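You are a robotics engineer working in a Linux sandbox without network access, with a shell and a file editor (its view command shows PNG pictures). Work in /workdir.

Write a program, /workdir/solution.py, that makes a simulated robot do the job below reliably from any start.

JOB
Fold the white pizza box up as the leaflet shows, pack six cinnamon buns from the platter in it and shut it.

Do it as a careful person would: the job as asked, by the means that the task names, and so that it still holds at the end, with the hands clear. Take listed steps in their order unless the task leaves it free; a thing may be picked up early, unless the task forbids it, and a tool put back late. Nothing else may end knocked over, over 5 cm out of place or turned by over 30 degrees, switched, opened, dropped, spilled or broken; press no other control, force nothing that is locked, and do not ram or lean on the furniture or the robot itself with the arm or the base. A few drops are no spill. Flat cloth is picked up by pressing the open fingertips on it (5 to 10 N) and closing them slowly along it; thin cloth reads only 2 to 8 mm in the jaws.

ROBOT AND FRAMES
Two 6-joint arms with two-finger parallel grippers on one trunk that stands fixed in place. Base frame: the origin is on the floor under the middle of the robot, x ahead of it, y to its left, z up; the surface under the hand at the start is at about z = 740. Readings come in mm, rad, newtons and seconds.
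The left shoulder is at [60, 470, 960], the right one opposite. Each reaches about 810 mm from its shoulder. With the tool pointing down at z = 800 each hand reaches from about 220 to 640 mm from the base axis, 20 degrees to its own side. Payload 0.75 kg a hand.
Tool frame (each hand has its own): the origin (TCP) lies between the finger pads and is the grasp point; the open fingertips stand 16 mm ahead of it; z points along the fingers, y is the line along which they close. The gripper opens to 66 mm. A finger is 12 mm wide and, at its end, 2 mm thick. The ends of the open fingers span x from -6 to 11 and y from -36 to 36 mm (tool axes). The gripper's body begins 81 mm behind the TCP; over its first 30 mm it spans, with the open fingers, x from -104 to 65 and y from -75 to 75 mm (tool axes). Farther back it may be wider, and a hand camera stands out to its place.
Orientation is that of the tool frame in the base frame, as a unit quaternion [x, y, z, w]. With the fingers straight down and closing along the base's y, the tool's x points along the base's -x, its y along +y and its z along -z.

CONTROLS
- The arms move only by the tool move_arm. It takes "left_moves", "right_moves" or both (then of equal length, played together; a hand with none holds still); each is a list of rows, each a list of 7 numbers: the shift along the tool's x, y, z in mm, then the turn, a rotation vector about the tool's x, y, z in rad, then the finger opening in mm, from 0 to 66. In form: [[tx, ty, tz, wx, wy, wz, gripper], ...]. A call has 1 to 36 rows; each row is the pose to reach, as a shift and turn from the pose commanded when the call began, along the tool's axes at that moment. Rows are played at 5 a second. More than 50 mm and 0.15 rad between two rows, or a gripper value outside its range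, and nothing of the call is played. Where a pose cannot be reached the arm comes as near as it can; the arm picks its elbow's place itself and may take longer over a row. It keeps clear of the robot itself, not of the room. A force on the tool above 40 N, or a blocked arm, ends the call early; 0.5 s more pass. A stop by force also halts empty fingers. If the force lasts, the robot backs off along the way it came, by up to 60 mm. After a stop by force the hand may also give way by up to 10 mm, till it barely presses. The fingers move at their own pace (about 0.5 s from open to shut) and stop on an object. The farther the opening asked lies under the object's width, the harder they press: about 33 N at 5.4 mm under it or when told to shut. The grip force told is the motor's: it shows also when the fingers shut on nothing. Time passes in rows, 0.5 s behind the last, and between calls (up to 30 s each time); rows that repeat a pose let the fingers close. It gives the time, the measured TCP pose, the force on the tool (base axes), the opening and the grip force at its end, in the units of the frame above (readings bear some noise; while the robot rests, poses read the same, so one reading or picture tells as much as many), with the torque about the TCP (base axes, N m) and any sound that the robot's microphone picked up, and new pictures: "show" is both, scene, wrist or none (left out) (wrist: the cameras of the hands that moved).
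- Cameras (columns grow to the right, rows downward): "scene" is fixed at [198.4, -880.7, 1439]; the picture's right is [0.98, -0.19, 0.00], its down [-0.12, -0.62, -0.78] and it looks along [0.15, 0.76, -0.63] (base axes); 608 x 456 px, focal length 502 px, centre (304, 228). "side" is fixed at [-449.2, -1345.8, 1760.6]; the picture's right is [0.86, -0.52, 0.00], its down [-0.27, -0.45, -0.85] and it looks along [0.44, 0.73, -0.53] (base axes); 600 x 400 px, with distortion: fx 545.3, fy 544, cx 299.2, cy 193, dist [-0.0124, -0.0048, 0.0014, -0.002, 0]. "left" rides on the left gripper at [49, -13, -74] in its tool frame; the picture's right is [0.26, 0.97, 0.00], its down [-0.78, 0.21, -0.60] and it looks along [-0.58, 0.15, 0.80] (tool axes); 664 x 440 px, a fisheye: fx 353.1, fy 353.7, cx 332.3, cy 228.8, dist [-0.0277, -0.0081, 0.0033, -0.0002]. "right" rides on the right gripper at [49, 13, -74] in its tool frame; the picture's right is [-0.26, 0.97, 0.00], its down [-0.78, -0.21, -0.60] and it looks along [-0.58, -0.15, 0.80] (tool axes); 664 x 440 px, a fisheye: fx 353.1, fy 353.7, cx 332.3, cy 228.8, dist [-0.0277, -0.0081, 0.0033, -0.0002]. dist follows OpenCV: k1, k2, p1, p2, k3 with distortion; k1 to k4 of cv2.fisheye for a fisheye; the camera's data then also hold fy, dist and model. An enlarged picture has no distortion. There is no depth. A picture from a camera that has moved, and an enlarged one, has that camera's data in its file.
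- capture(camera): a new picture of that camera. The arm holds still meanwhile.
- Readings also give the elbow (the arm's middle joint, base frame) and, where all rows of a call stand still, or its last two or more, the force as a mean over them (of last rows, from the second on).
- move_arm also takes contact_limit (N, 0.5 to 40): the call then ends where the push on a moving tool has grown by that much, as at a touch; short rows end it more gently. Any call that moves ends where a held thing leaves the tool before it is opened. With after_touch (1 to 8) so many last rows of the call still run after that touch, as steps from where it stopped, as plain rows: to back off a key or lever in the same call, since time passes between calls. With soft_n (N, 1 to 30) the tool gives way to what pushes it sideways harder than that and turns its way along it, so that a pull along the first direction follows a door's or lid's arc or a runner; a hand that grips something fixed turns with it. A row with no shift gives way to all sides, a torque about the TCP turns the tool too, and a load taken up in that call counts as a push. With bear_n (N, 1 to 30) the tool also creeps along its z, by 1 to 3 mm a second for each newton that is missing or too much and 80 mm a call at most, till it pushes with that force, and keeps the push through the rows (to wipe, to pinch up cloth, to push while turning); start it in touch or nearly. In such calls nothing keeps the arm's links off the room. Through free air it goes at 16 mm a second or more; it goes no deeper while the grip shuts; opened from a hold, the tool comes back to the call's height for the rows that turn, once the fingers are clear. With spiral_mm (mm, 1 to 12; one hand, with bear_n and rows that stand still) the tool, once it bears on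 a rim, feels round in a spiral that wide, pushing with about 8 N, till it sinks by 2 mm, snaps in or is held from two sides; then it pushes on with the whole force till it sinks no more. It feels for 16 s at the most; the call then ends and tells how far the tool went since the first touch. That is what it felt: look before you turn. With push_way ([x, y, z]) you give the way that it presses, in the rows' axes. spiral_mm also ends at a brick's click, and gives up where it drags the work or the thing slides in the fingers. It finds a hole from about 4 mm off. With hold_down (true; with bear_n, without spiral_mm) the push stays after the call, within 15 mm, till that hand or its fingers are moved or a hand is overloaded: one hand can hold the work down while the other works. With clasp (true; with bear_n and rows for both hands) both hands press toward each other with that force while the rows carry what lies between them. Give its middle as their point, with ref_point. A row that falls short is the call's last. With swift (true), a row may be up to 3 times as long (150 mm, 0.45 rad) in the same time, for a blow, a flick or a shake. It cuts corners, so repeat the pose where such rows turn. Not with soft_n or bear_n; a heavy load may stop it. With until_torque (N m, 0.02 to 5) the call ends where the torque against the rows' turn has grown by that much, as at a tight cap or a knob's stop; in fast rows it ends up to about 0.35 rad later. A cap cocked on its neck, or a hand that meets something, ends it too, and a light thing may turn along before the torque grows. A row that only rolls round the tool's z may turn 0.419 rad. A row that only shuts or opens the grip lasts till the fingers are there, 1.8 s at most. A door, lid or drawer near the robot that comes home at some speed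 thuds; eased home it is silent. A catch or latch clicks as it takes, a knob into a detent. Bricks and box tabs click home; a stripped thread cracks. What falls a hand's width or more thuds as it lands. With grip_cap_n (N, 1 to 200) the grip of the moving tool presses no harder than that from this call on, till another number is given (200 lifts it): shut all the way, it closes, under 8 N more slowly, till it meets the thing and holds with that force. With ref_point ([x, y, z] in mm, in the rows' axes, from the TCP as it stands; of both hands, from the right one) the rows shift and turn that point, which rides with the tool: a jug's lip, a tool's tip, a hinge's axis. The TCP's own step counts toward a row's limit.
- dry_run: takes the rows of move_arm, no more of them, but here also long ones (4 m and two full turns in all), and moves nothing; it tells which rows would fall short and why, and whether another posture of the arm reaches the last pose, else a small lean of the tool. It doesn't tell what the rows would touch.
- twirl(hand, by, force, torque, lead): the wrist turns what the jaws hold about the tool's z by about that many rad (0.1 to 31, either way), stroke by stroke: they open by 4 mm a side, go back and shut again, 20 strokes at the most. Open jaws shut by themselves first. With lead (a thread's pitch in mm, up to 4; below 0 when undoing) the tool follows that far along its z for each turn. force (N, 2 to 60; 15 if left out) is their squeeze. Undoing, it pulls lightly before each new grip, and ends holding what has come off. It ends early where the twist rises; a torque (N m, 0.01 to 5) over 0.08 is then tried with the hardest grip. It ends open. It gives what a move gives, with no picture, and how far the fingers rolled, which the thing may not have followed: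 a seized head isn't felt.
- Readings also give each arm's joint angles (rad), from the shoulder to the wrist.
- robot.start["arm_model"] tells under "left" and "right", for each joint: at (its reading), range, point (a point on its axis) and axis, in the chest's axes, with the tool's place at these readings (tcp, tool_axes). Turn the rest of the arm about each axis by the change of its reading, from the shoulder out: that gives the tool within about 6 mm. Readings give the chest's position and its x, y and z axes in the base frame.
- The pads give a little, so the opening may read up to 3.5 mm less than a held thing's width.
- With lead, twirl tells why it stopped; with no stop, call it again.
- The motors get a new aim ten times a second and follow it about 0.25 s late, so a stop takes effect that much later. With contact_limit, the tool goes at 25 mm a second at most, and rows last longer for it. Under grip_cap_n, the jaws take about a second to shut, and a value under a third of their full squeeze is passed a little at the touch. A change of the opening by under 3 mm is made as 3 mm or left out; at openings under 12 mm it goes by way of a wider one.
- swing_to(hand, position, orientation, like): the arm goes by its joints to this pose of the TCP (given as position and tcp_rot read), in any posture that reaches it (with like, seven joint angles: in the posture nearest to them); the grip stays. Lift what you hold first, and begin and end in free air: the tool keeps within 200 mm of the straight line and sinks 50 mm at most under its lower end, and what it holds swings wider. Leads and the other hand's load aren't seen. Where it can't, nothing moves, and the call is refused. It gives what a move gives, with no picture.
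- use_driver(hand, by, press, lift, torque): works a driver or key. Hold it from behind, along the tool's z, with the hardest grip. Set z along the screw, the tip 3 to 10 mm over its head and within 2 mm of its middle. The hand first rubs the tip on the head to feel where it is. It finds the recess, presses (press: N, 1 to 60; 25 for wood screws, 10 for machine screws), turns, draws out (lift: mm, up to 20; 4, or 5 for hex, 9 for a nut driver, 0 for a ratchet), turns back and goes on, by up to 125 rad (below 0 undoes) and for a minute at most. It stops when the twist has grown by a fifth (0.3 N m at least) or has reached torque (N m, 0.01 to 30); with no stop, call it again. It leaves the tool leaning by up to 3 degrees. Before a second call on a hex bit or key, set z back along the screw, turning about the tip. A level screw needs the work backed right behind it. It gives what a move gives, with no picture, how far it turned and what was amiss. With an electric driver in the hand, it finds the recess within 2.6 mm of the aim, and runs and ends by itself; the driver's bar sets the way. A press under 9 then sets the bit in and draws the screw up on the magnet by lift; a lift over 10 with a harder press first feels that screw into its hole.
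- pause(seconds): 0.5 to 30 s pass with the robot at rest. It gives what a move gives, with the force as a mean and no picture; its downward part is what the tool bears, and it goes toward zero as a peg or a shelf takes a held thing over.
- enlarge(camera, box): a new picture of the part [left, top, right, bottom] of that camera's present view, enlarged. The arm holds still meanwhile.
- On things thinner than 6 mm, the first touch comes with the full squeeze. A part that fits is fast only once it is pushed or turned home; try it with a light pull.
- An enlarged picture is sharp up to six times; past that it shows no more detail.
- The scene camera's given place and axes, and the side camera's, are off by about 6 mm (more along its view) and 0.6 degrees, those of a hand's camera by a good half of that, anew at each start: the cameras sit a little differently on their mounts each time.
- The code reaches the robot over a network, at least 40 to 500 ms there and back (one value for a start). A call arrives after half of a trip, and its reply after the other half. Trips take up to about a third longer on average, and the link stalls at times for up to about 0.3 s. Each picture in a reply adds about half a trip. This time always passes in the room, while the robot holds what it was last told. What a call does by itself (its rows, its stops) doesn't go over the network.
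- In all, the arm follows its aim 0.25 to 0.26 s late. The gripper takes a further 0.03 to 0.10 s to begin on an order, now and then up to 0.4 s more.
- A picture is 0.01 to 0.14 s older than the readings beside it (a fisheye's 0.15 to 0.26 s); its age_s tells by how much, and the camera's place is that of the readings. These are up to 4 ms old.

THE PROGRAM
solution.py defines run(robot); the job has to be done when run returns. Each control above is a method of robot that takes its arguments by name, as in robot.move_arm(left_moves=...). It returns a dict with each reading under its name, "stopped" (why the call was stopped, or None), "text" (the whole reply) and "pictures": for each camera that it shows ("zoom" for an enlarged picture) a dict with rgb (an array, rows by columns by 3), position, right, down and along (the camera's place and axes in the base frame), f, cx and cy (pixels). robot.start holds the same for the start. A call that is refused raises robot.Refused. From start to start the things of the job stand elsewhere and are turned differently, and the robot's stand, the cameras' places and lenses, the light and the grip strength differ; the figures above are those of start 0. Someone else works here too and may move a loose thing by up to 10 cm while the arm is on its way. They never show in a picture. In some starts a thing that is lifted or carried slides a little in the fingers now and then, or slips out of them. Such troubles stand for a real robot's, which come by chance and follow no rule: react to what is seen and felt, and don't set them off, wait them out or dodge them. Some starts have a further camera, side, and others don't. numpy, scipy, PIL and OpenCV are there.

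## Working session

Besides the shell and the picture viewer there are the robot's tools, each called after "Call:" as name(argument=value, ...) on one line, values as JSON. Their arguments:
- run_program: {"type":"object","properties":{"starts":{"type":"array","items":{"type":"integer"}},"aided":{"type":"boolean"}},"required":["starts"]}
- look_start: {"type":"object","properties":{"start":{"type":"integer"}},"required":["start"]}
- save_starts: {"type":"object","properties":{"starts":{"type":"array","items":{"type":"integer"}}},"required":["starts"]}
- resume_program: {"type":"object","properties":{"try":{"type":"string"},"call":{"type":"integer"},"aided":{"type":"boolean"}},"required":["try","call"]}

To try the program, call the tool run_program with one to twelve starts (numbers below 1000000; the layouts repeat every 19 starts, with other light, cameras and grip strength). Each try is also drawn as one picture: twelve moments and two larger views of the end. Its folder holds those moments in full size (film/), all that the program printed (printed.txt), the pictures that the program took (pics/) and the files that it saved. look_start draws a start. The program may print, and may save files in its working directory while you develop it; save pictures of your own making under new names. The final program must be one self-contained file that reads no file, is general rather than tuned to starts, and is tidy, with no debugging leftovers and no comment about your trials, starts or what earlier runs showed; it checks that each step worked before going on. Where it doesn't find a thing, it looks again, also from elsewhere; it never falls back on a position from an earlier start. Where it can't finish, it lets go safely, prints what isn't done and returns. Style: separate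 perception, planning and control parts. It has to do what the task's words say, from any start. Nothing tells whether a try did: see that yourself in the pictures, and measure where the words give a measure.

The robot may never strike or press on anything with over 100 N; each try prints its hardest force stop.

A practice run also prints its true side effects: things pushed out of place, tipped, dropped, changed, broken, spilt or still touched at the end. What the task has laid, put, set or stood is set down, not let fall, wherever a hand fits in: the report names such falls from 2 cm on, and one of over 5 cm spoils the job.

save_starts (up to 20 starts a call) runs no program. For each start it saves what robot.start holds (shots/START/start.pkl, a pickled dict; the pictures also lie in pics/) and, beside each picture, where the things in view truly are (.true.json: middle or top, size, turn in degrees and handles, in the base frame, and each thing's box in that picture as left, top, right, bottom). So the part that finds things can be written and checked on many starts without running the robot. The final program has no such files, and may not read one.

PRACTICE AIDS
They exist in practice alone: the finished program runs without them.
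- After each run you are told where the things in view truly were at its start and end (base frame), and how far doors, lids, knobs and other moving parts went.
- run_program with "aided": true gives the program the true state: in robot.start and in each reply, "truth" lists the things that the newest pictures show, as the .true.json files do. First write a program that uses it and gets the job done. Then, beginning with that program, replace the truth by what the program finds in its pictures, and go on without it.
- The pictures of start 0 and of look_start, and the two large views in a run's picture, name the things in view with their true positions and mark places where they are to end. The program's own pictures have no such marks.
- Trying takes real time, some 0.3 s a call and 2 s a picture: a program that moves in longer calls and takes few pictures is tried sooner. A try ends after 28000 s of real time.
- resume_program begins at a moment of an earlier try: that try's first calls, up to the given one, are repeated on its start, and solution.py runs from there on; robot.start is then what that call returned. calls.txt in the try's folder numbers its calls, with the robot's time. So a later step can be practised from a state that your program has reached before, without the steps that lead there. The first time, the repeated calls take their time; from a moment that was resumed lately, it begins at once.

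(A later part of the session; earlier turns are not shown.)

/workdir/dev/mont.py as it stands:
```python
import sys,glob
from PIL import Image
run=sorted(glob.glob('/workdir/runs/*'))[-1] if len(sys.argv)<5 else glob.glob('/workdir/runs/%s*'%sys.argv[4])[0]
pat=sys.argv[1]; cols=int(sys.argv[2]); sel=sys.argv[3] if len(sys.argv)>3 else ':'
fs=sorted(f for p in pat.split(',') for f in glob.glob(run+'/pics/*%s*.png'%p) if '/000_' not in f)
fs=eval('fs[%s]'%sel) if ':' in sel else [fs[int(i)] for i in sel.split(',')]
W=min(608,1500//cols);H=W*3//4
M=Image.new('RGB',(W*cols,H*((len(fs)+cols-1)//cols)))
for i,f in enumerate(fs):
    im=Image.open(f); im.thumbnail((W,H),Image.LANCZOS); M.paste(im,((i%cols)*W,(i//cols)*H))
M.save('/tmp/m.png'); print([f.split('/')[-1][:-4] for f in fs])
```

Call:
run_program(starts=[12], aided=true)

```text
start 12: the program crashed; ended at 16 s after 10 calls; force stops 0; side effects: buns box is still touched; picture: runs/010_start12/film.png
truly, at the start (base frame, mm): white pizza box middle [437.0, -230.0, 741.0], turned -178.0 degrees; cinnamon bun middle [392.0, 38.0, 762.0], turned 165.0 degrees; white pizza box inside top [437.0, -231.0, 743.0], turned -178.0 degrees; cinnamon bun middle [561.0, 63.0, 762.0], turned 73.0 degrees; cinnamon bun middle [477.0, 50.0, 762.0], turned -61.0 degrees; cinnamon bun middle [548.0, 146.0, 762.0], turned 6.0 degrees; cinnamon bun middle [380.0, 121.0, 762.0], turned 98.0 degrees; cinnamon bun middle [464.0, 133.0, 762.0], turned -128.0 degrees; white pizza box right front ear middle [305.0, -122.0, 741.0], turned to -0.0 degrees (shut 90.0, open 0.0); white pizza box right side middle [309.0, -234.0, 741.0], turned to 0.0 degrees (shut 90.0, open 0.0); white pizza box front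 wall middle [433.0, -116.0, 741.0], turned to -0.0 degrees (shut 90.0, open 0.0); white pizza box wall top middle [432.0, -86.0, 741.0], turned to -0.0 degrees (shut 90.0, open 0.0); white pizza box inner wall middle [431.0, -57.0, 741.0], turned to -0.0 degrees (shut 90.0, open 0.0); white pizza box right back ear middle [314.0, -347.0, 741.0], turned to 0.0 degrees (shut 90.0, open 0.0); white pizza box back wall middle [441.0, -343.0, 741.0], turned to -0.0 degrees (shut 90.0, open 0.0); platter middle [470.0, 92.0, 745.0], turned -82.0 degrees
truly, at the end (base frame, mm): white pizza box middle [437.0, -230.0, 741.0], turned -178.0 degrees; cinnamon bun middle [392.0, 38.0, 762.0], turned 165.0 degrees; white pizza box inside top [437.0, -232.0, 743.0], turned -178.0 degrees; cinnamon bun middle [561.0, 63.0, 762.0], turned 73.0 degrees; cinnamon bun middle [477.0, 50.0, 762.0], turned -61.0 degrees; cinnamon bun middle [548.0, 146.0, 762.0], turned 6.0 degrees; cinnamon bun middle [380.0, 121.0, 762.0], turned 98.0 degrees; cinnamon bun middle [464.0, 133.0, 762.0], turned -128.0 degrees; white pizza box back wall middle [441.0, -343.0, 741.0], turned to 0.0 degrees (shut 90.0, open 0.0); white pizza box front wall middle [432.0, -117.0, 742.0], turned to 0.0 degrees (shut 90.0, open 0.0); white pizza box right side middle [309.0, -235.0, 742.0], turned to 0.0 degrees (shut 90.0, open 0.0); white pizza box left side middle [565.0, -225.0, 742.0], turned to 0.0 degrees (shut 90.0, open 0.0); white pizza box wall top middle [431.0, -87.0, 742.0], turned to -0.0 degrees (shut 90.0, open 0.0); white pizza box right back ear middle [313.0, -347.0, 742.0], turned to 0.0 degrees (shut 90.0, open 0.0); white pizza box right front ear middle [305.0, -122.0, 742.0], turned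 to 0.0 degrees (shut 90.0, open 0.0); white pizza box left back ear middle [569.0, -337.0, 742.0], turned to 0.0 degrees (shut 90.0, open 0.0)
truly, parts that move: white pizza box right front ear turns from 90 (shut) to 0 (open) degrees: -0 at the start, -0 to -0 on the way, 0 at the end; white pizza box right side turns from 90 (shut) to 0 (open) degrees: 0 at the start, 0 to 0 on the way, 0 at the end; white pizza box front wall turns from 90 (shut) to 0 (open) degrees: -0 at the start, -0 to -0 on the way, 0 at the end; white pizza box wall top turns from 90 (shut) to 0 (open) degrees: -0 at the start, -0 to -0 on the way, -0 at the end; white pizza box inner wall turns from 90 (shut) to 0 (open) degrees: -0 at the start, -0 to -0 on the way, -0 at the end; white pizza box right back ear turns from 90 (shut) to 0 (open) degrees: 0 at the start, 0 to 0 on the way, 0 at the end; white pizza box back wall turns from 90 (shut) to 0 (open) degrees: -0 at the start, -0 to -0 on the way, 0 at the end; white pizza box left side turns from 90 (shut) to 0 (open) degrees: 0 at the start, 0 to 0 on the way, 0 at the end
Traceback (most recent call last):
  File "solution.py", line 14, in run
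    R.go(P(25))
    ~~~~^^^^^^^
  File "/workdir/dev/arm0.py", line 42, in go
    return s.play(P+[G],g,F,tag,**kw)
           ~~~~~~^^^^^^^^^^^^^^^^^^^^
  File "/workdir/dev/arm0.py", line 38, in play
    return s.upd(s.robot.move_arm(**{s.h+'_moves':s.rows(poses,grips,F)},**kw),tag)
                 ~~~~~~~~~~~~~~~~^^^^^^^^^^^^^^^^^^^^^^^^^^^^^^^^^^^^^^^^^^^^^
Refused: row 1 steps farther than a row can; nothing moved
```

```bash
cd /workdir; grep -v zoom $(ls -d runs/* | tail -1)/log.txt; python3 dev/mont.py zoom 5
```

```text
3 0 n [-0.0, -0.05, 1.0] h 0.53 [-0.4, 0.5, 20.0] 65.2
-3 0 n [-0.0, 0.05, 1.0] h 0.63 [-2.5, -1.2, 16.0] 66.0Traceback (most recent call last):
    fh = fp.fileno()
         ^^^^^^^^^
AttributeError: '_idat' object has no attribute 'fileno'

During handling of the above exception, another exception occurred:

Traceback (most recent call last):
  File "/workdir/dev/mont.py", line 11, in <module>
    M.save('/tmp/m.png'); print([f.split('/')[-1][:-4] for f in fs])
    ~~~~~~^^^^^^^^^^^^^^
ValueError: cannot write empty image
```

View /tmp/m.png

```bash
cd /workdir && ls -la . dev runs && cat dev/lib0.py dev/kin0.py dev/arm0.py
```

```text
.:
total 36
drwxr-xr-x  7 agent agent 4096 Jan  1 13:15 .
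drwxr-xr-x 22 root  root  4096 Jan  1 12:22 ..
drwxr-xr-x  3 agent agent 4096 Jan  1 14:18 dev
drwxr-xr-x  2 agent agent 4096 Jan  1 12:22 pics
drwxr-xr-x 13 agent agent 4096 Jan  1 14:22 runs
drwxr-xr-x 21 agent agent 4096 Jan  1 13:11 shots
-rw-r--r--  1 agent agent 1159 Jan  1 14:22 solution.py
drwxr-xr-x  3 agent agent 4096 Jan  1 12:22 start0

dev:
total 2116
drwxr-xr-x 3 agent agent    4096 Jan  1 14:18 .
drwxr-xr-x 7 agent agent    4096 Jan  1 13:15 ..
drwxr-xr-x 2 agent agent    4096 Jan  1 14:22 __pycache__
-rw-r--r-- 1 agent agent    3978 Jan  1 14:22 arm0.py
-rw-r--r-- 1 agent agent   22833 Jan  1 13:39 cal0.pkl
-rw-r--r-- 1 agent agent     903 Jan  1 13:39 cal0.py
-rw-r--r-- 1 agent agent    2137 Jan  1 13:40 cal1.py
-rw-r--r-- 1 agent agent    1883 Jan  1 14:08 cal2.py
-rw-r--r-- 1 agent agent    1552 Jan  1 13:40 kin0.py
-rw-r--r-- 1 agent agent     888 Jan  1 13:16 lib0.py
-rw-r--r-- 1 agent agent     686 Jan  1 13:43 mont.py
-rw-r--r-- 1 agent agent     373 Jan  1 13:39 outline.py
-rw-r--r-- 1 agent agent    1185 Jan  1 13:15 rect.py
-rw-r--r-- 1 agent agent 2057294 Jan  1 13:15 rect_raw.png
-rw-r--r-- 1 agent agent     507 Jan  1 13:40 sag0.py
-rw-r--r-- 1 agent agent     714 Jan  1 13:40 sag1.py
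-rw-r--r-- 1 agent agent    1009 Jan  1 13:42 sag2.py
-rw-r--r-- 1 agent agent    1128 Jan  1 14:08 sag3.py
-rw-r--r-- 1 agent agent    1098 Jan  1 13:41 tip0.py
-rw-r--r-- 1 agent agent    1517 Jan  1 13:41 tip1.py
-rw-r--r-- 1 agent agent     857 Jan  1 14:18 top.py
-rw-r--r-- 1 agent agent    4015 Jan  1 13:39 vis0.py

runs:
total 52
drwxr-xr-x 13 agent agent 4096 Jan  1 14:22 .
drwxr-xr-x  7 agent agent 4096 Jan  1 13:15 ..
drwxr-xr-x  4 agent agent 4096 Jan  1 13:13 002_start5
drwxr-xr-x  4 agent agent 4096 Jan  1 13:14 003_start12
drwxr-xr-x  4 agent agent 4096 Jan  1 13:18 004_start12
drwxr-xr-x  4 agent agent 4096 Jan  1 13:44 005_start12
drwxr-xr-x  4 agent agent 4096 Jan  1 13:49 006_start1
drwxr-xr-x  4 agent agent 4096 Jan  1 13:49 006_start13
drwxr-xr-x  4 agent agent 4096 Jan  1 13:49 006_start6
drwxr-xr-x  4 agent agent 4096 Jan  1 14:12 007_start12
drwxr-xr-x  4 agent agent 4096 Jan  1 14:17 008_start12
drwxr-xr-x  4 agent agent 4096 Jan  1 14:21 009_start12
drwxr-xr-x  4 agent agent 4096 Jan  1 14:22 010_start12
import numpy as np, pickle, json
from scipy.spatial.transform import Rotation as Rot
def pose(p,R):
    T=np.eye(4);T[:3,:3]=R;T[:3,3]=p;return T
def Rz(d): return Rot.from_euler('z',d,degrees=True).as_matrix()
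def Rx(d): return Rot.from_euler('x',d,degrees=True).as_matrix()
def Ry(d): return Rot.from_euler('y',d,degrees=True).as_matrix()
DOWN=np.diag([-1.,1,-1])
def read(r,h): return pose(r[h+'_position'],Rot.from_quat(r[h+'_tcp_rot']).as_matrix())
def interp(A,B,step=45,rs=0.14,n=None):
    d=np.linalg.norm(B[:3,3]-A[:3,3]); w=Rot.from_matrix(A[:3,:3].T@B[:3,:3]).as_rotvec()
    n=n or max(1,int(np.ceil(max(d/step,np.linalg.norm(w)/rs))))
    return [pose(A[:3,3]+(B[:3,3]-A[:3,3])*k/n,A[:3,:3]@Rot.from_rotvec(w*k/n).as_matrix()) for k in range(1,n+1)]
def row(A,B,g):
    D=np.linalg.inv(A)@B
    return [float(x) for x in [*D[:3,3],*Rot.from_matrix(D[:3,:3]).as_rotvec(),g]]
import numpy as np
from lib0 import *
class Kin:
    def __init__(s,side):
        s.y=470. if side=='left' else -470.
    def chain(s,q):
        """canonical joints: waist about +z"""
        R=Rz(np.degrees(q[0])); p=np.array([60,s.y,960.]); ax=[R[:,2]];pt=[p]
        R=R@Ry(np.degrees(q[1])); ax.append(R[:,1]);pt.append(p)
        p=p+R@[59.55,0,300]; R=R@Ry(np.degrees(q[2])); ax.append(R[:,1]);pt.append(p)
        p=p+R@[0,0,300]; R=R@Rz(np.degrees(q[3])); ax.append(R[:,2]);pt.append(p)
        R=R@Ry(np.degrees(q[4])); ax.append(R[:,1]);pt.append(p)
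        R=R@Rz(np.degrees(q[5])); ax.append(R[:,2]);pt.append(p)
        return pose(p+R@[0,0,199.8],R),np.array(ax),np.array(pt)
    def fk(s,q): return s.chain(q)[0]
    def ik(s,T):
        w=T[:3,3]-T[:3,2]*199.8-[60,s.y,960]
        q0=np.arctan2(w[1],w[0]); r=np.hypot(w[0],w[1]); d=np.hypot(r,w[2]); a=np.hypot(59.55,300); al=np.arctan2(59.55,300)
        c=(d*d-a*a-300**2)/(2*a*300)
        if abs(c)>1: return None
        e=np.arccos(c); q1=np.arctan2(r,w[2])-np.arctan2(300*np.sin(e),a+300*np.cos(e))-al; q2=e+al
        W=(Rz(np.degrees(q0))@Ry(np.degrees(q1+q2))).T@T[:3,:3]
        q4=np.arccos(np.clip(W[2,2],-1,1)); q3=np.arctan2(W[1,2],W[0,2]); q5=np.arctan2(W[2,1],-W[2,0])
        return np.array([q0,q1,q2,q3,q4,q5])
    def grav(s,q):
        T,ax,pt=s.chain(q); ms=[(0.8,(pt[1]+pt[2])/2,1),(0.7,(pt[2]+pt[4])/2,2),(0.9,pt[4]+0.35*(T[:3,3]-pt[4]),4)]
        return np.array([sum(np.cross(c-pt[i],[0,0,-9.81*m])@ax[i]/1000 for m,c,j in ms if j>=i) for i in range(6)])
from kin0 import *
np.set_printoptions(suppress=True,precision=1,linewidth=170)
BAND=np.array([4.2,.5,0,3,2,6])/1000.
BANDG=np.array([0,1.75,2.5,0,0,0])/1000.
SAG=np.array([0,2.75,3.1,12,9,0])/1000.
KP=np.array([200,360,320,80,110,30.])
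LOG=open('log.txt','w')
def log(*a): print(*a,file=LOG,flush=True)
TIP=np.array([0,0,16.])
class Arm:
    def __init__(s,robot,h,off=np.zeros(6),C=None):
        s.robot=robot;s.h=h;s.K=Kin(h);s.off=np.array(off,float);s.r=robot.start if h+'_position' in robot.start else robot.pause(seconds=0.5)
        s.q=s.K.ik(read(s.r,h)); s.dir=np.zeros(6); s.g=s.r[h+'_finger_gap']
        s.C=s.K.fk(s.q-SAG*s.K.grav(s.q)) if C is None else C
        s.goal=s.true(); s.bias=np.zeros(6); s.F=np.zeros(3)
    def true(s): return s.K.fk(s.q+s.off)
    def tips(s):
        T=s.true();g=s.r[s.h+'_finger_gap']/2
        return tuple((T@[0,y,16,1])[2]-740 for y in (-g,g))
    def cmds(s,poses,forces):
        out=[];qp=s.K.ik(s.goal)-s.off
        for P,F in zip(poses,forces):
            q=s.K.ik(P)-s.off; d=q-qp
            s.dir=np.where(abs(d)>0.0006,np.sign(d),s.dir); qp=np.where(abs(d)>0.0006,q,qp)
            T,ax,pt=s.K.chain(q); tau=np.cross(ax,(T[:3,3]+T[:3,2]*16-pt)/1000)@F
            g=s.K.grav(q); out.append(s.K.fk(q-SAG*g+(BAND+BANDG*abs(g+tau))*s.dir+tau/KP+s.bias))
        return out
    def rows(s,poses,grips=None,F=None):
        n=len(poses); grips=np.broadcast_to(s.g if grips is None else grips,n); forces=np.broadcast_to(np.zeros(3) if F is None else F,(n,3))
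        Cs=s.cmds(poses,forces); rows=[row(s.C,C,float(np.clip(g,0,66))) for C,g in zip(Cs,grips)]
        s.C=Cs[-1];s.goal=poses[-1];s.g=grips[-1]
        return rows
    def upd(s,r,tag=''):
        s.r=r;s.q=s.K.ik(read(r,s.h)); T=s.true()
        if (tag and tag!='settle') or r['stopped'] or 'ound' in r['text']: log(tag,s.h[0],'t%.0f'%r['t'],'e%.0f,%.0f,%.0f'%tuple(T[:3,3]-s.goal[:3,3]),'F%.0f,%.0f,%.0f'%tuple(r[s.h+'_force']),'h%.1f,%.1f'%s.tips(),'g',r[s.h+'_finger_gap'],r[s.h+'_grasp_force'],r['stopped'] or '',[l for l in r['text'].split('\n') if 'ound' in l or 'heard' in l] or '',angles(r))
        return r
    def play(s,poses,grips=None,F=None,tag='',**kw):
        return s.upd(s.robot.move_arm(**{s.h+'_moves':s.rows(poses,grips,F)},**kw),tag)
    def go(s,G,g=None,step=30,rs=0.1,F=None,tag='',**kw):
        P=interp(s.goal,G,step,rs)
        while len(P)>35: s.play(P[:35],g,F); P=P[35:]
        return s.play(P+[G],g,F,tag,**kw)
    def settle(s,tol=0.7,n=3):
        for i in range(n):
            if np.linalg.norm(s.true()[:3,3]-s.goal[:3,3])<tol and Rot.from_matrix(s.true()[:3,:3].T@s.goal[:3,:3]).magnitude()<0.005: break
            e=s.K.ik(s.goal)-s.off-s.q
            big=abs(e)>0.0008; same=np.sign(e)==s.dir
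            s.bias+=np.where(big&same,e*0.9,np.where(big,e*0.5,0)); s.dir=np.where(big,np.sign(e),s.dir)
            s.play([s.goal]*2,tag='settle')
def angles(r):
    T=r.get('truth') or []
    o=[]
    for t in T:
        n=t['name']
        if n=='white pizza box': o.append('[%.0f %.0f %.0f %.0f t%s]'%(*t['centre'],(t['yaw']%360)-180,t['tilt']))
        elif 'now' in t and abs(t['now'])>0.5: o.append('%s %.0f'%(''.join(w[0] for w in n.split()[3:]),t['now']))
    return ' | '.join(o)
def boxframe(r):
    b=[t for t in r['truth'] if t['name']=='white pizza box'][0]
    return pose([b['centre'][0],b['centre'][1],740],Rz(b['yaw']+180))
def tool(B,tip,R,at=(0,0,16)):
    """pose whose tool point `at` lies at box-frame point tip, R in box frame"""
    return B@pose(np.array(tip,float)-R@np.array(at,float),R)
SC={}
def zoom(robot,X,half=110,cam='scene'):
    if cam not in SC: SC[cam]=robot.capture(camera=cam)['pictures'][cam]
    p=SC[cam]
    d=X-p['position']; z=d@p['along']; q=np.array([p['f']*(d@p['right'])/z+p['cx'],p['f']*(d@p['down'])/z+p['cy']]); w=half*p['f']/z
    r=robot.enlarge(camera=cam,box=[int(q[0]-w),int(q[1]-w*.75),int(q[0]+w),int(q[1]+w*.75)]); log('   zoom',angles(r)); return r
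```

```bash
cd /workdir && cat solution.py dev/vis0.py dev/mont.py
```

```text
import sys; sys.path.insert(0,'/workdir/dev')
from arm0 import *
def run(robot):
    B=boxframe(robot.start)
    R=Arm(robot,'right',np.radians([0,-.22,.34,-.53,.08,1.27]))
    R0=Rz(90)@DOWN   # tool y = -u
    D=[]
    for ax,an in ((3,0),(-3,0),(12,0),(25,0),(45,0),(-25,0),(5,8),(5,-8),(5,22),(5,-22),(5,40),(5,-35)):
        Rm=Ry(ax)@R0@Ry(an); y=-33 if ax>0 else 33
        P=lambda z:tool(B,[-40,0,2.8+z],Rm,(0,y,16))
        R.go(P(25),66); R.go(P(4),step=8); R.go(P(1),step=2,F=[0,0,-4]); R.play([P(0)]*2,F=[0,0,-8])
        T=R.true(); n=-T[2,:3]; h=(T@[0,y,16,1])[2]-742.8
        log(ax,an,'n',np.round(n,2).tolist(),'h %.2f'%h,R.r['right_force'],R.r['right_finger_gap']); 
        R.go(P(25))
    L=53.5; d=6; F=[0,0,-12]
    def P(z,tilt,gap,d=d):
        return tool(B,[-101.5+d,0,2.8+z],Ry(tilt)@R0,(0,-gap/2,16))
    gap=lambda:R.r['right_finger_gap']
    R.go(P(30,-2.4,66),66,grip_cap_n=9); R.go(P(6,-2.4,66),step=8); R.settle()
    R.go(P(0,-2.4,66),step=3,tag='touch'); R.play([R.goal]*2,F=F,tag='press')
    g=66
    for k in range(5):
        g-=3.2; R.play([P(0,-2.4,g)],g,F=F,tag='close')
        zoom(robot,(B@[-155,0,0,1])[:3],25)
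import numpy as np, cv2
from scipy.spatial.transform import Rotation as Rot
from scipy.ndimage import map_coordinates, gaussian_filter
from lib0 import *
TH=2.8
def mir(p): return [(-u,v) for u,v in p][::-1]
def sym(p): return p+mir(p)
HALF=[(81,-347.5),(93,-303.5),(97.5,-303.5),(97.5,-296.5),(143,-278.2),(143,-194.7),(133.4,-176.7),(124.3,-163.1),(115.2,-153.2),(106.7,-147.5),(98.5,-146),(98.5,-141),(102,-140.5),(102,-86.5),(103,-83.7),(105.4,-83.7),(105.4,-143),(143.3,-143),(153.3,-122.5),(153.3,-83.7),(155.1,-83.7),(155.1,83.4),(153.2,83.4),(153.2,123),(143,143.2),(105.3,143.2),(105.3,83.6),(102.2,83.6),(102.2,88),(103.3,92.6),(103.3,139.6),(99,139.8),(95.8,197.2),(74.8,197.2),(71.5,200.4),(41.2,200.4),(38.3,197.2)]
OUT=np.array(sym(HALF))
SLOTS=[np.array([(37.7,78),(37.7,82.8),(74.7,82.8),(74.7,78)]),np.array(mir([(37.7,78),(37.7,82.8),(74.7,82.8),(74.7,78)]))]
def sample(poly,step=5):
    P=[];N=[]
    for a,b in zip(poly,np.roll(poly,-1,0)):
        L=np.linalg.norm(b-a)
        if L<8: continue
        n=max(1,int((L-4)/step)); t=(b-a)/L
        for s in 2+(np.arange(n)+.5)*(L-4)/n: P.append(a+t*s);N.append([t[1],-t[0]])
    return np.array(P),np.array(N)
PS,NS=[np.concatenate(x) for x in zip(*[sample(p) for p in [OUT]+SLOTS])]
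def campose(p):
    R=np.stack([p['right'],p['down'],p['along']],1); U,_,V=np.linalg.svd(R)
    return pose(p['position'],U@V)
def proj(p,Xc):
    x,y,z=Xc[...,0],Xc[...,1],Xc[...,2]
    if p.get('model')=='fisheye':
        r=np.hypot(x,y)+1e-9; th=np.arctan2(r,z); k=p['dist']; t2=th*th
        s=th*(1+t2*(k[0]+t2*(k[1]+t2*(k[2]+t2*k[3]))))/r
        s=np.where(th<1.3,s,1e3)
        a,b=x*s,y*s
    else:
        z=np.maximum(z,1e-3);a,b=x/z,y/z
        if p.get('model')=='radial':
            k=p['dist'];r2=a*a+b*b;g=1+r2*(k[0]+r2*(k[1]+r2*k[4]))
            a,b=a*g+2*k[2]*a*b+k[3]*(r2+2*a*a),b*g+k[2]*(r2+2*b*b)+2*k[3]*a*b
    return np.stack([p['f']*a+p['cx']-.5,p.get('fy',p['f'])*b+p['cy']-.5],-1)
def tf(T,X): return X@T[:3,:3].T+T[:3,3]
def se3(x): return pose(x[:3],Rot.from_rotvec(x[3:]).as_matrix())
def fitflat(p,Tcb,ranges=(30,20,12,8,5,3,3,2)):
    """Tcb: box->camera"""
    rgb=p['rgb'].astype(float); bl=gaussian_filter(rgb[...,2],0.7); 
    white=np.percentile(bl,90)
    dark=cv2.dilate(cv2.erode((rgb.max(-1)<0.4*white).astype(np.uint8),np.ones((7,7))),np.ones((13,13)))
    X=np.c_[PS,np.full(len(PS),TH)]; N=np.c_[NS,0*NS[:,0]]; Tn=np.c_[-NS[:,1],NS[:,0],0*NS[:,0]]
    H,W=bl.shape
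    for rg in ranges:
        q=proj(p,tf(Tcb,X)); t=proj(p,tf(Tcb,X+Tn))-q; o=proj(p,tf(Tcb,X+N))-q
        n=np.c_[t[:,1],-t[:,0]]; n/=np.linalg.norm(n,axis=1)[:,None]+1e-9; n*=np.sign((n*o).sum(1))[:,None]
        s=np.arange(-rg-1,rg+1.01,0.5); S=q[:,None]+n[:,None]*s[None,:,None]
        v=map_coordinates(bl,[S[...,1],S[...,0]],order=1,mode='nearest')
        d=map_coordinates(dark,[S[...,1],S[...,0]],order=0,cval=1)
        g=(v[:,:-2]-v[:,2:])*(d[:,1:-1]==0)*(1-0.3*(s[1:-1]/rg)**2)
        k=np.clip(g.argmax(1),1,g.shape[1]-2); i=np.arange(len(k))
        g0,g1,g2=g[i,k-1],g[i,k],g[i,k+1]
        off=s[1:-1][k]+0.5*np.clip(0.5*(g0-g2)/(g0-2*g1+g2-1e-9),-1,1)
        ok=(g1>0.06*white)&(g0>0)&(g2>0)&(q[:,0]>2)&(q[:,0]<W-3)&(q[:,1]>2)&(q[:,1]<H-3)
        if rg>6: ok&=~((np.abs(X[:,0])<107)&(np.abs(X[:,1])<144))
        tgt=q+n*off[:,None]
        for it in range(4):
            f=lambda x:((proj(p,tf(se3(x)@Tcb,X[ok]))-tgt[ok])*n[ok]).sum(1)
            r=f(np.zeros(6)); e=np.array([.1,.1,.1,1e-3,1e-3,1e-3])
            J=np.stack([(f(np.eye(6)[j]*e[j])-r)/e[j] for j in range(6)],1)
            sc=max(0.3,rg/6); w=1/(1+(r/sc)**2)
            Hs=J.T@(J*w[:,None]); dx=-np.linalg.solve(Hs+np.diag([1e-3]*3+[10]*3),J.T@(w*r)); Tcb=se3(dx)@Tcb
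    return Tcb,Hs,r,tgt[ok]
def draw(p,Tcb,pts=None):
    im=np.ascontiguousarray(p['rgb'][...,::-1]).copy()
    for x,y in proj(p,tf(Tcb,np.c_[PS,np.full(len(PS),TH)])):
        if abs(x)<5000 and abs(y)<5000: cv2.circle(im,(int(round(x)),int(round(y))),1,(0,0,255),-1)
    return im
import sys,glob
from PIL import Image
run=sorted(glob.glob('/workdir/runs/*'))[-1] if len(sys.argv)<5 else glob.glob('/workdir/runs/%s*'%sys.argv[4])[0]
pat=sys.argv[1]; cols=int(sys.argv[2]); sel=sys.argv[3] if len(sys.argv)>3 else ':'
fs=sorted(f for p in pat.split(',') for f in glob.glob(run+'/pics/*%s*.png'%p) if '/000_' not in f)
fs=eval('fs[%s]'%sel) if ':' in sel else [fs[int(i)] for i in sel.split(',')]
W=min(608,1500//cols);H=W*3//4
M=Image.new('RGB',(W*cols,H*((len(fs)+cols-1)//cols)))
for i,f in enumerate(fs):
    im=Image.open(f); im.thumbnail((W,H),Image.LANCZOS); M.paste(im,((i%cols)*W,(i//cols)*H))
M.save('/tmp/m.png'); print([f.split('/')[-1][:-4] for f in fs])
```

View /workdir/start0/pics/000_scene.png

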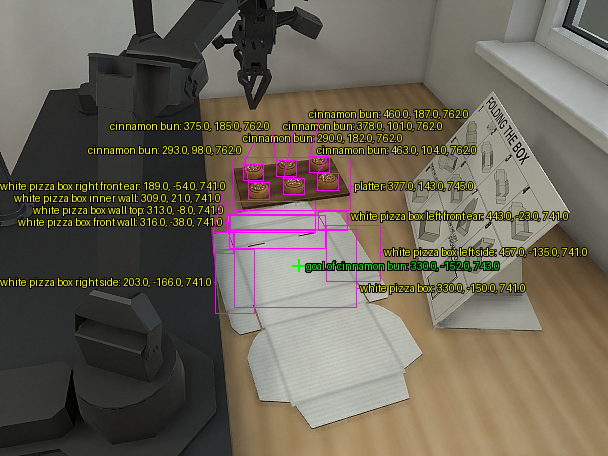

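```bash
cd /workdir && ls runs/*/pics | head -80; cat runs/010_start12/log.txt; cat shots/0/pics/*scene*.true.json | head -c 3500
```

```text
runs/002_start5/pics:
000_left.json
000_left.png
000_right.json
000_right.png
000_scene.json
000_scene.png
000_side.json
000_side.png
001_zoom.json
001_zoom.png
002_zoom.json
002_zoom.png
003_zoom.json
003_zoom.png
004_zoom.json
004_zoom.png
005_zoom.json
005_zoom.png
006_zoom.json
006_zoom.png
007_zoom.json
007_zoom.png
008_zoom.json
008_zoom.png
009_zoom.json
009_zoom.png
010_zoom.json
010_zoom.png

runs/003_start12/pics:
000_left.json
000_left.png
000_right.json
000_right.png
000_scene.json
000_scene.png
000_side.json
000_side.png
001_zoom.json
001_zoom.png
002_zoom.json
002_zoom.png
003_zoom.json
003_zoom.png
004_zoom.json
004_zoom.png
005_zoom.json
005_zoom.png
006_zoom.json
006_zoom.png
007_zoom.json
007_zoom.png
008_zoom.json
008_zoom.png

runs/004_start12/pics:
000_left.json
000_left.png
000_right.json
000_right.png
000_scene.json
000_scene.png
000_side.json
000_side.png
002_right.json
002_right.png
002_scene.json
002_scene.png
003_right.json
003_right.png
003_scene.json
003_scene.png
004_right.json
004_right.png
004_scene.json
004_scene.png
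005_right.json
005_right.png
005_scene.json
3 0 n [-0.0, -0.05, 1.0] h 0.53 [-0.4, 0.5, 20.0] 65.2
-3 0 n [-0.0, 0.05, 1.0] h 0.63 [-2.5, -1.2, 16.0] 66.0
{"time_s": 0.0, "things": [{"name": "white pizza box", "centre": [330.0, -150.0, 741.0], "size": [203.0, 173.0, 3.0], "yaw": -173.0, "tilt": 0, "foot_top_z": [740.0, 743.0], "box": [234, 229, 356, 307]}, {"name": "cinnamon bun", "centre": [463.0, 104.0, 762.0], "size": [50.0, 49.0, 24.0], "yaw": 67.0, "tilt": 0, "foot_top_z": [750.0, 774.0], "box": [317, 173, 338, 190]}, {"name": "white pizza box inside", "top": [330.0, -152.0, 743.0], "size": [176.0, 136.0], "yaw": -173.0}, {"name": "cinnamon bun", "centre": [293.0, 98.0, 762.0], "size": [50.0, 49.0, 24.0], "yaw": 159.0, "tilt": 0, "foot_top_z": [750.0, 774.0], "box": [248, 182, 269, 199]}, {"name": "cinnamon bun", "centre": [290.0, 182.0, 762.0], "size": [50.0, 49.0, 24.0], "yaw": 92.0, "tilt": 0, "foot_top_z": [750.0, 774.0], "box": [243, 164, 263, 180]}, {"name": "cinnamon bun", "centre": [378.0, 101.0, 762.0], "size": [50.0, 49.0, 24.0], "yaw": -67.0, "tilt": 0, "foot_top_z": [750.0, 774.0], "box": [283, 178, 304, 194]}, {"name": "cinnamon bun", "centre": [375.0, 185.0, 762.0], "size": [50.0, 49.0, 24.0], "yaw": -134.0, "tilt": 0, "foot_top_z": [750.0, 774.0], "box": [276, 160, 296, 176]}, {"name": "cinnamon bun", "centre": [460.0, 187.0, 762.0], "size": [50.0, 49.0, 24.0], "yaw": 0.0, "tilt": 0, "foot_top_z": [750.0, 774.0], "box": [309, 156, 329, 172]}, {"name": "platter", "centre": [377.0, 143.0, 745.0], "size": [170.0, 260.0, 10.0], "yaw": -88.0, "tilt": 0, "foot_top_z": [740.0, 750.0], "box": [233, 157, 350, 210]}, {"name": "white pizza box front wall", "centre": [316.0, -38.0, 741.0], "moves": "turns", "axis": [0.99, 0.12, 0.0], "pivot": [320.0, -64.0, 741.0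], "now": -0.0, "shut_open": [90.0, 0.0], "box": [229, 215, 325, 248]}, {"name": "white pizza box wall top", "centre": [313.0, -8.0, 741.0], "moves": "turns", "axis": [0.99, 0.12, 0.0], "pivot": [313.0, -12.0, 741.0], "now": -0.0, "shut_open": [90.0, 0.0], "box": [230, 214, 315, 232]}, {"name": "white pizza box inner wall", "centre": [309.0, 21.0, 741.0], "handles": [[307.0, 39.0, 741.0]], "moves": "turns", "axis": [0.99, 0.12, 0.0], "pivot": [312.0, -5.0, 741.0], "now": -0.0, "shut_open": [90.0, 0.0], "box": [227, 201, 315, 230]}, {"name": "white pizza box right front ear", "centre": [189.0, -54.0, 741.0], "handles": [[191.0, -31.0, 741.0]], "moves": "turns", "axis": [0.99, 0.12, 0.0], "pivot": [192.0, -84.0, 741.0], "now": -0.0, "shut_open": [90.0, 0.0], "box": [213, 232, 233, 253]}, {"name": "white pizza box right side", "centre": [203.0, -166.0, 741.0], "moves": "turns", "axis": [-0.12, 0.99, 0.0], "pivot": [229.0, -163.0, 741.0], "now": 0.0, "shut_open": [90.0, 0.0], "box": [215, 249, 254, 313]}, {"name": "white pizza box left front ear", "centre": [443.0, -23.0, 741.0], "handles": [[430.0, -2.0, 741.0]], "moves": "turns", "axis": [0.99, 0.12, 0.0], "pivot": [448.0, -52.0, 741.0], "now": -0.0, "shut_open": [90.0, 0.0], "box": [318, 211, 347, 230]}, {"name": "white pizza box left side", "centre": [457.0, -135.0, 741.0], "moves": "turns", "axis": [0.12, -0.99, 0.0], "pivot": [431.0, -138.0, 741.0], "now": 0.0, "shut_open": [90.0, 0.0], "box": [326, 225, 380, 281]}]}
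```

```bash
cd /workdir && python3 dev/mont.py zoom 3 0:9 002 && cp /tmp/m.png /tmp/m1.png && python3 dev/mont.py zoom 3 0:9 003
```

```text
['001_zoom', '002_zoom', '003_zoom', '004_zoom', '005_zoom', '006_zoom', '007_zoom', '008_zoom', '009_zoom']
['001_zoom', '002_zoom', '003_zoom', '004_zoom', '005_zoom', '006_zoom', '007_zoom', '008_zoom']
```

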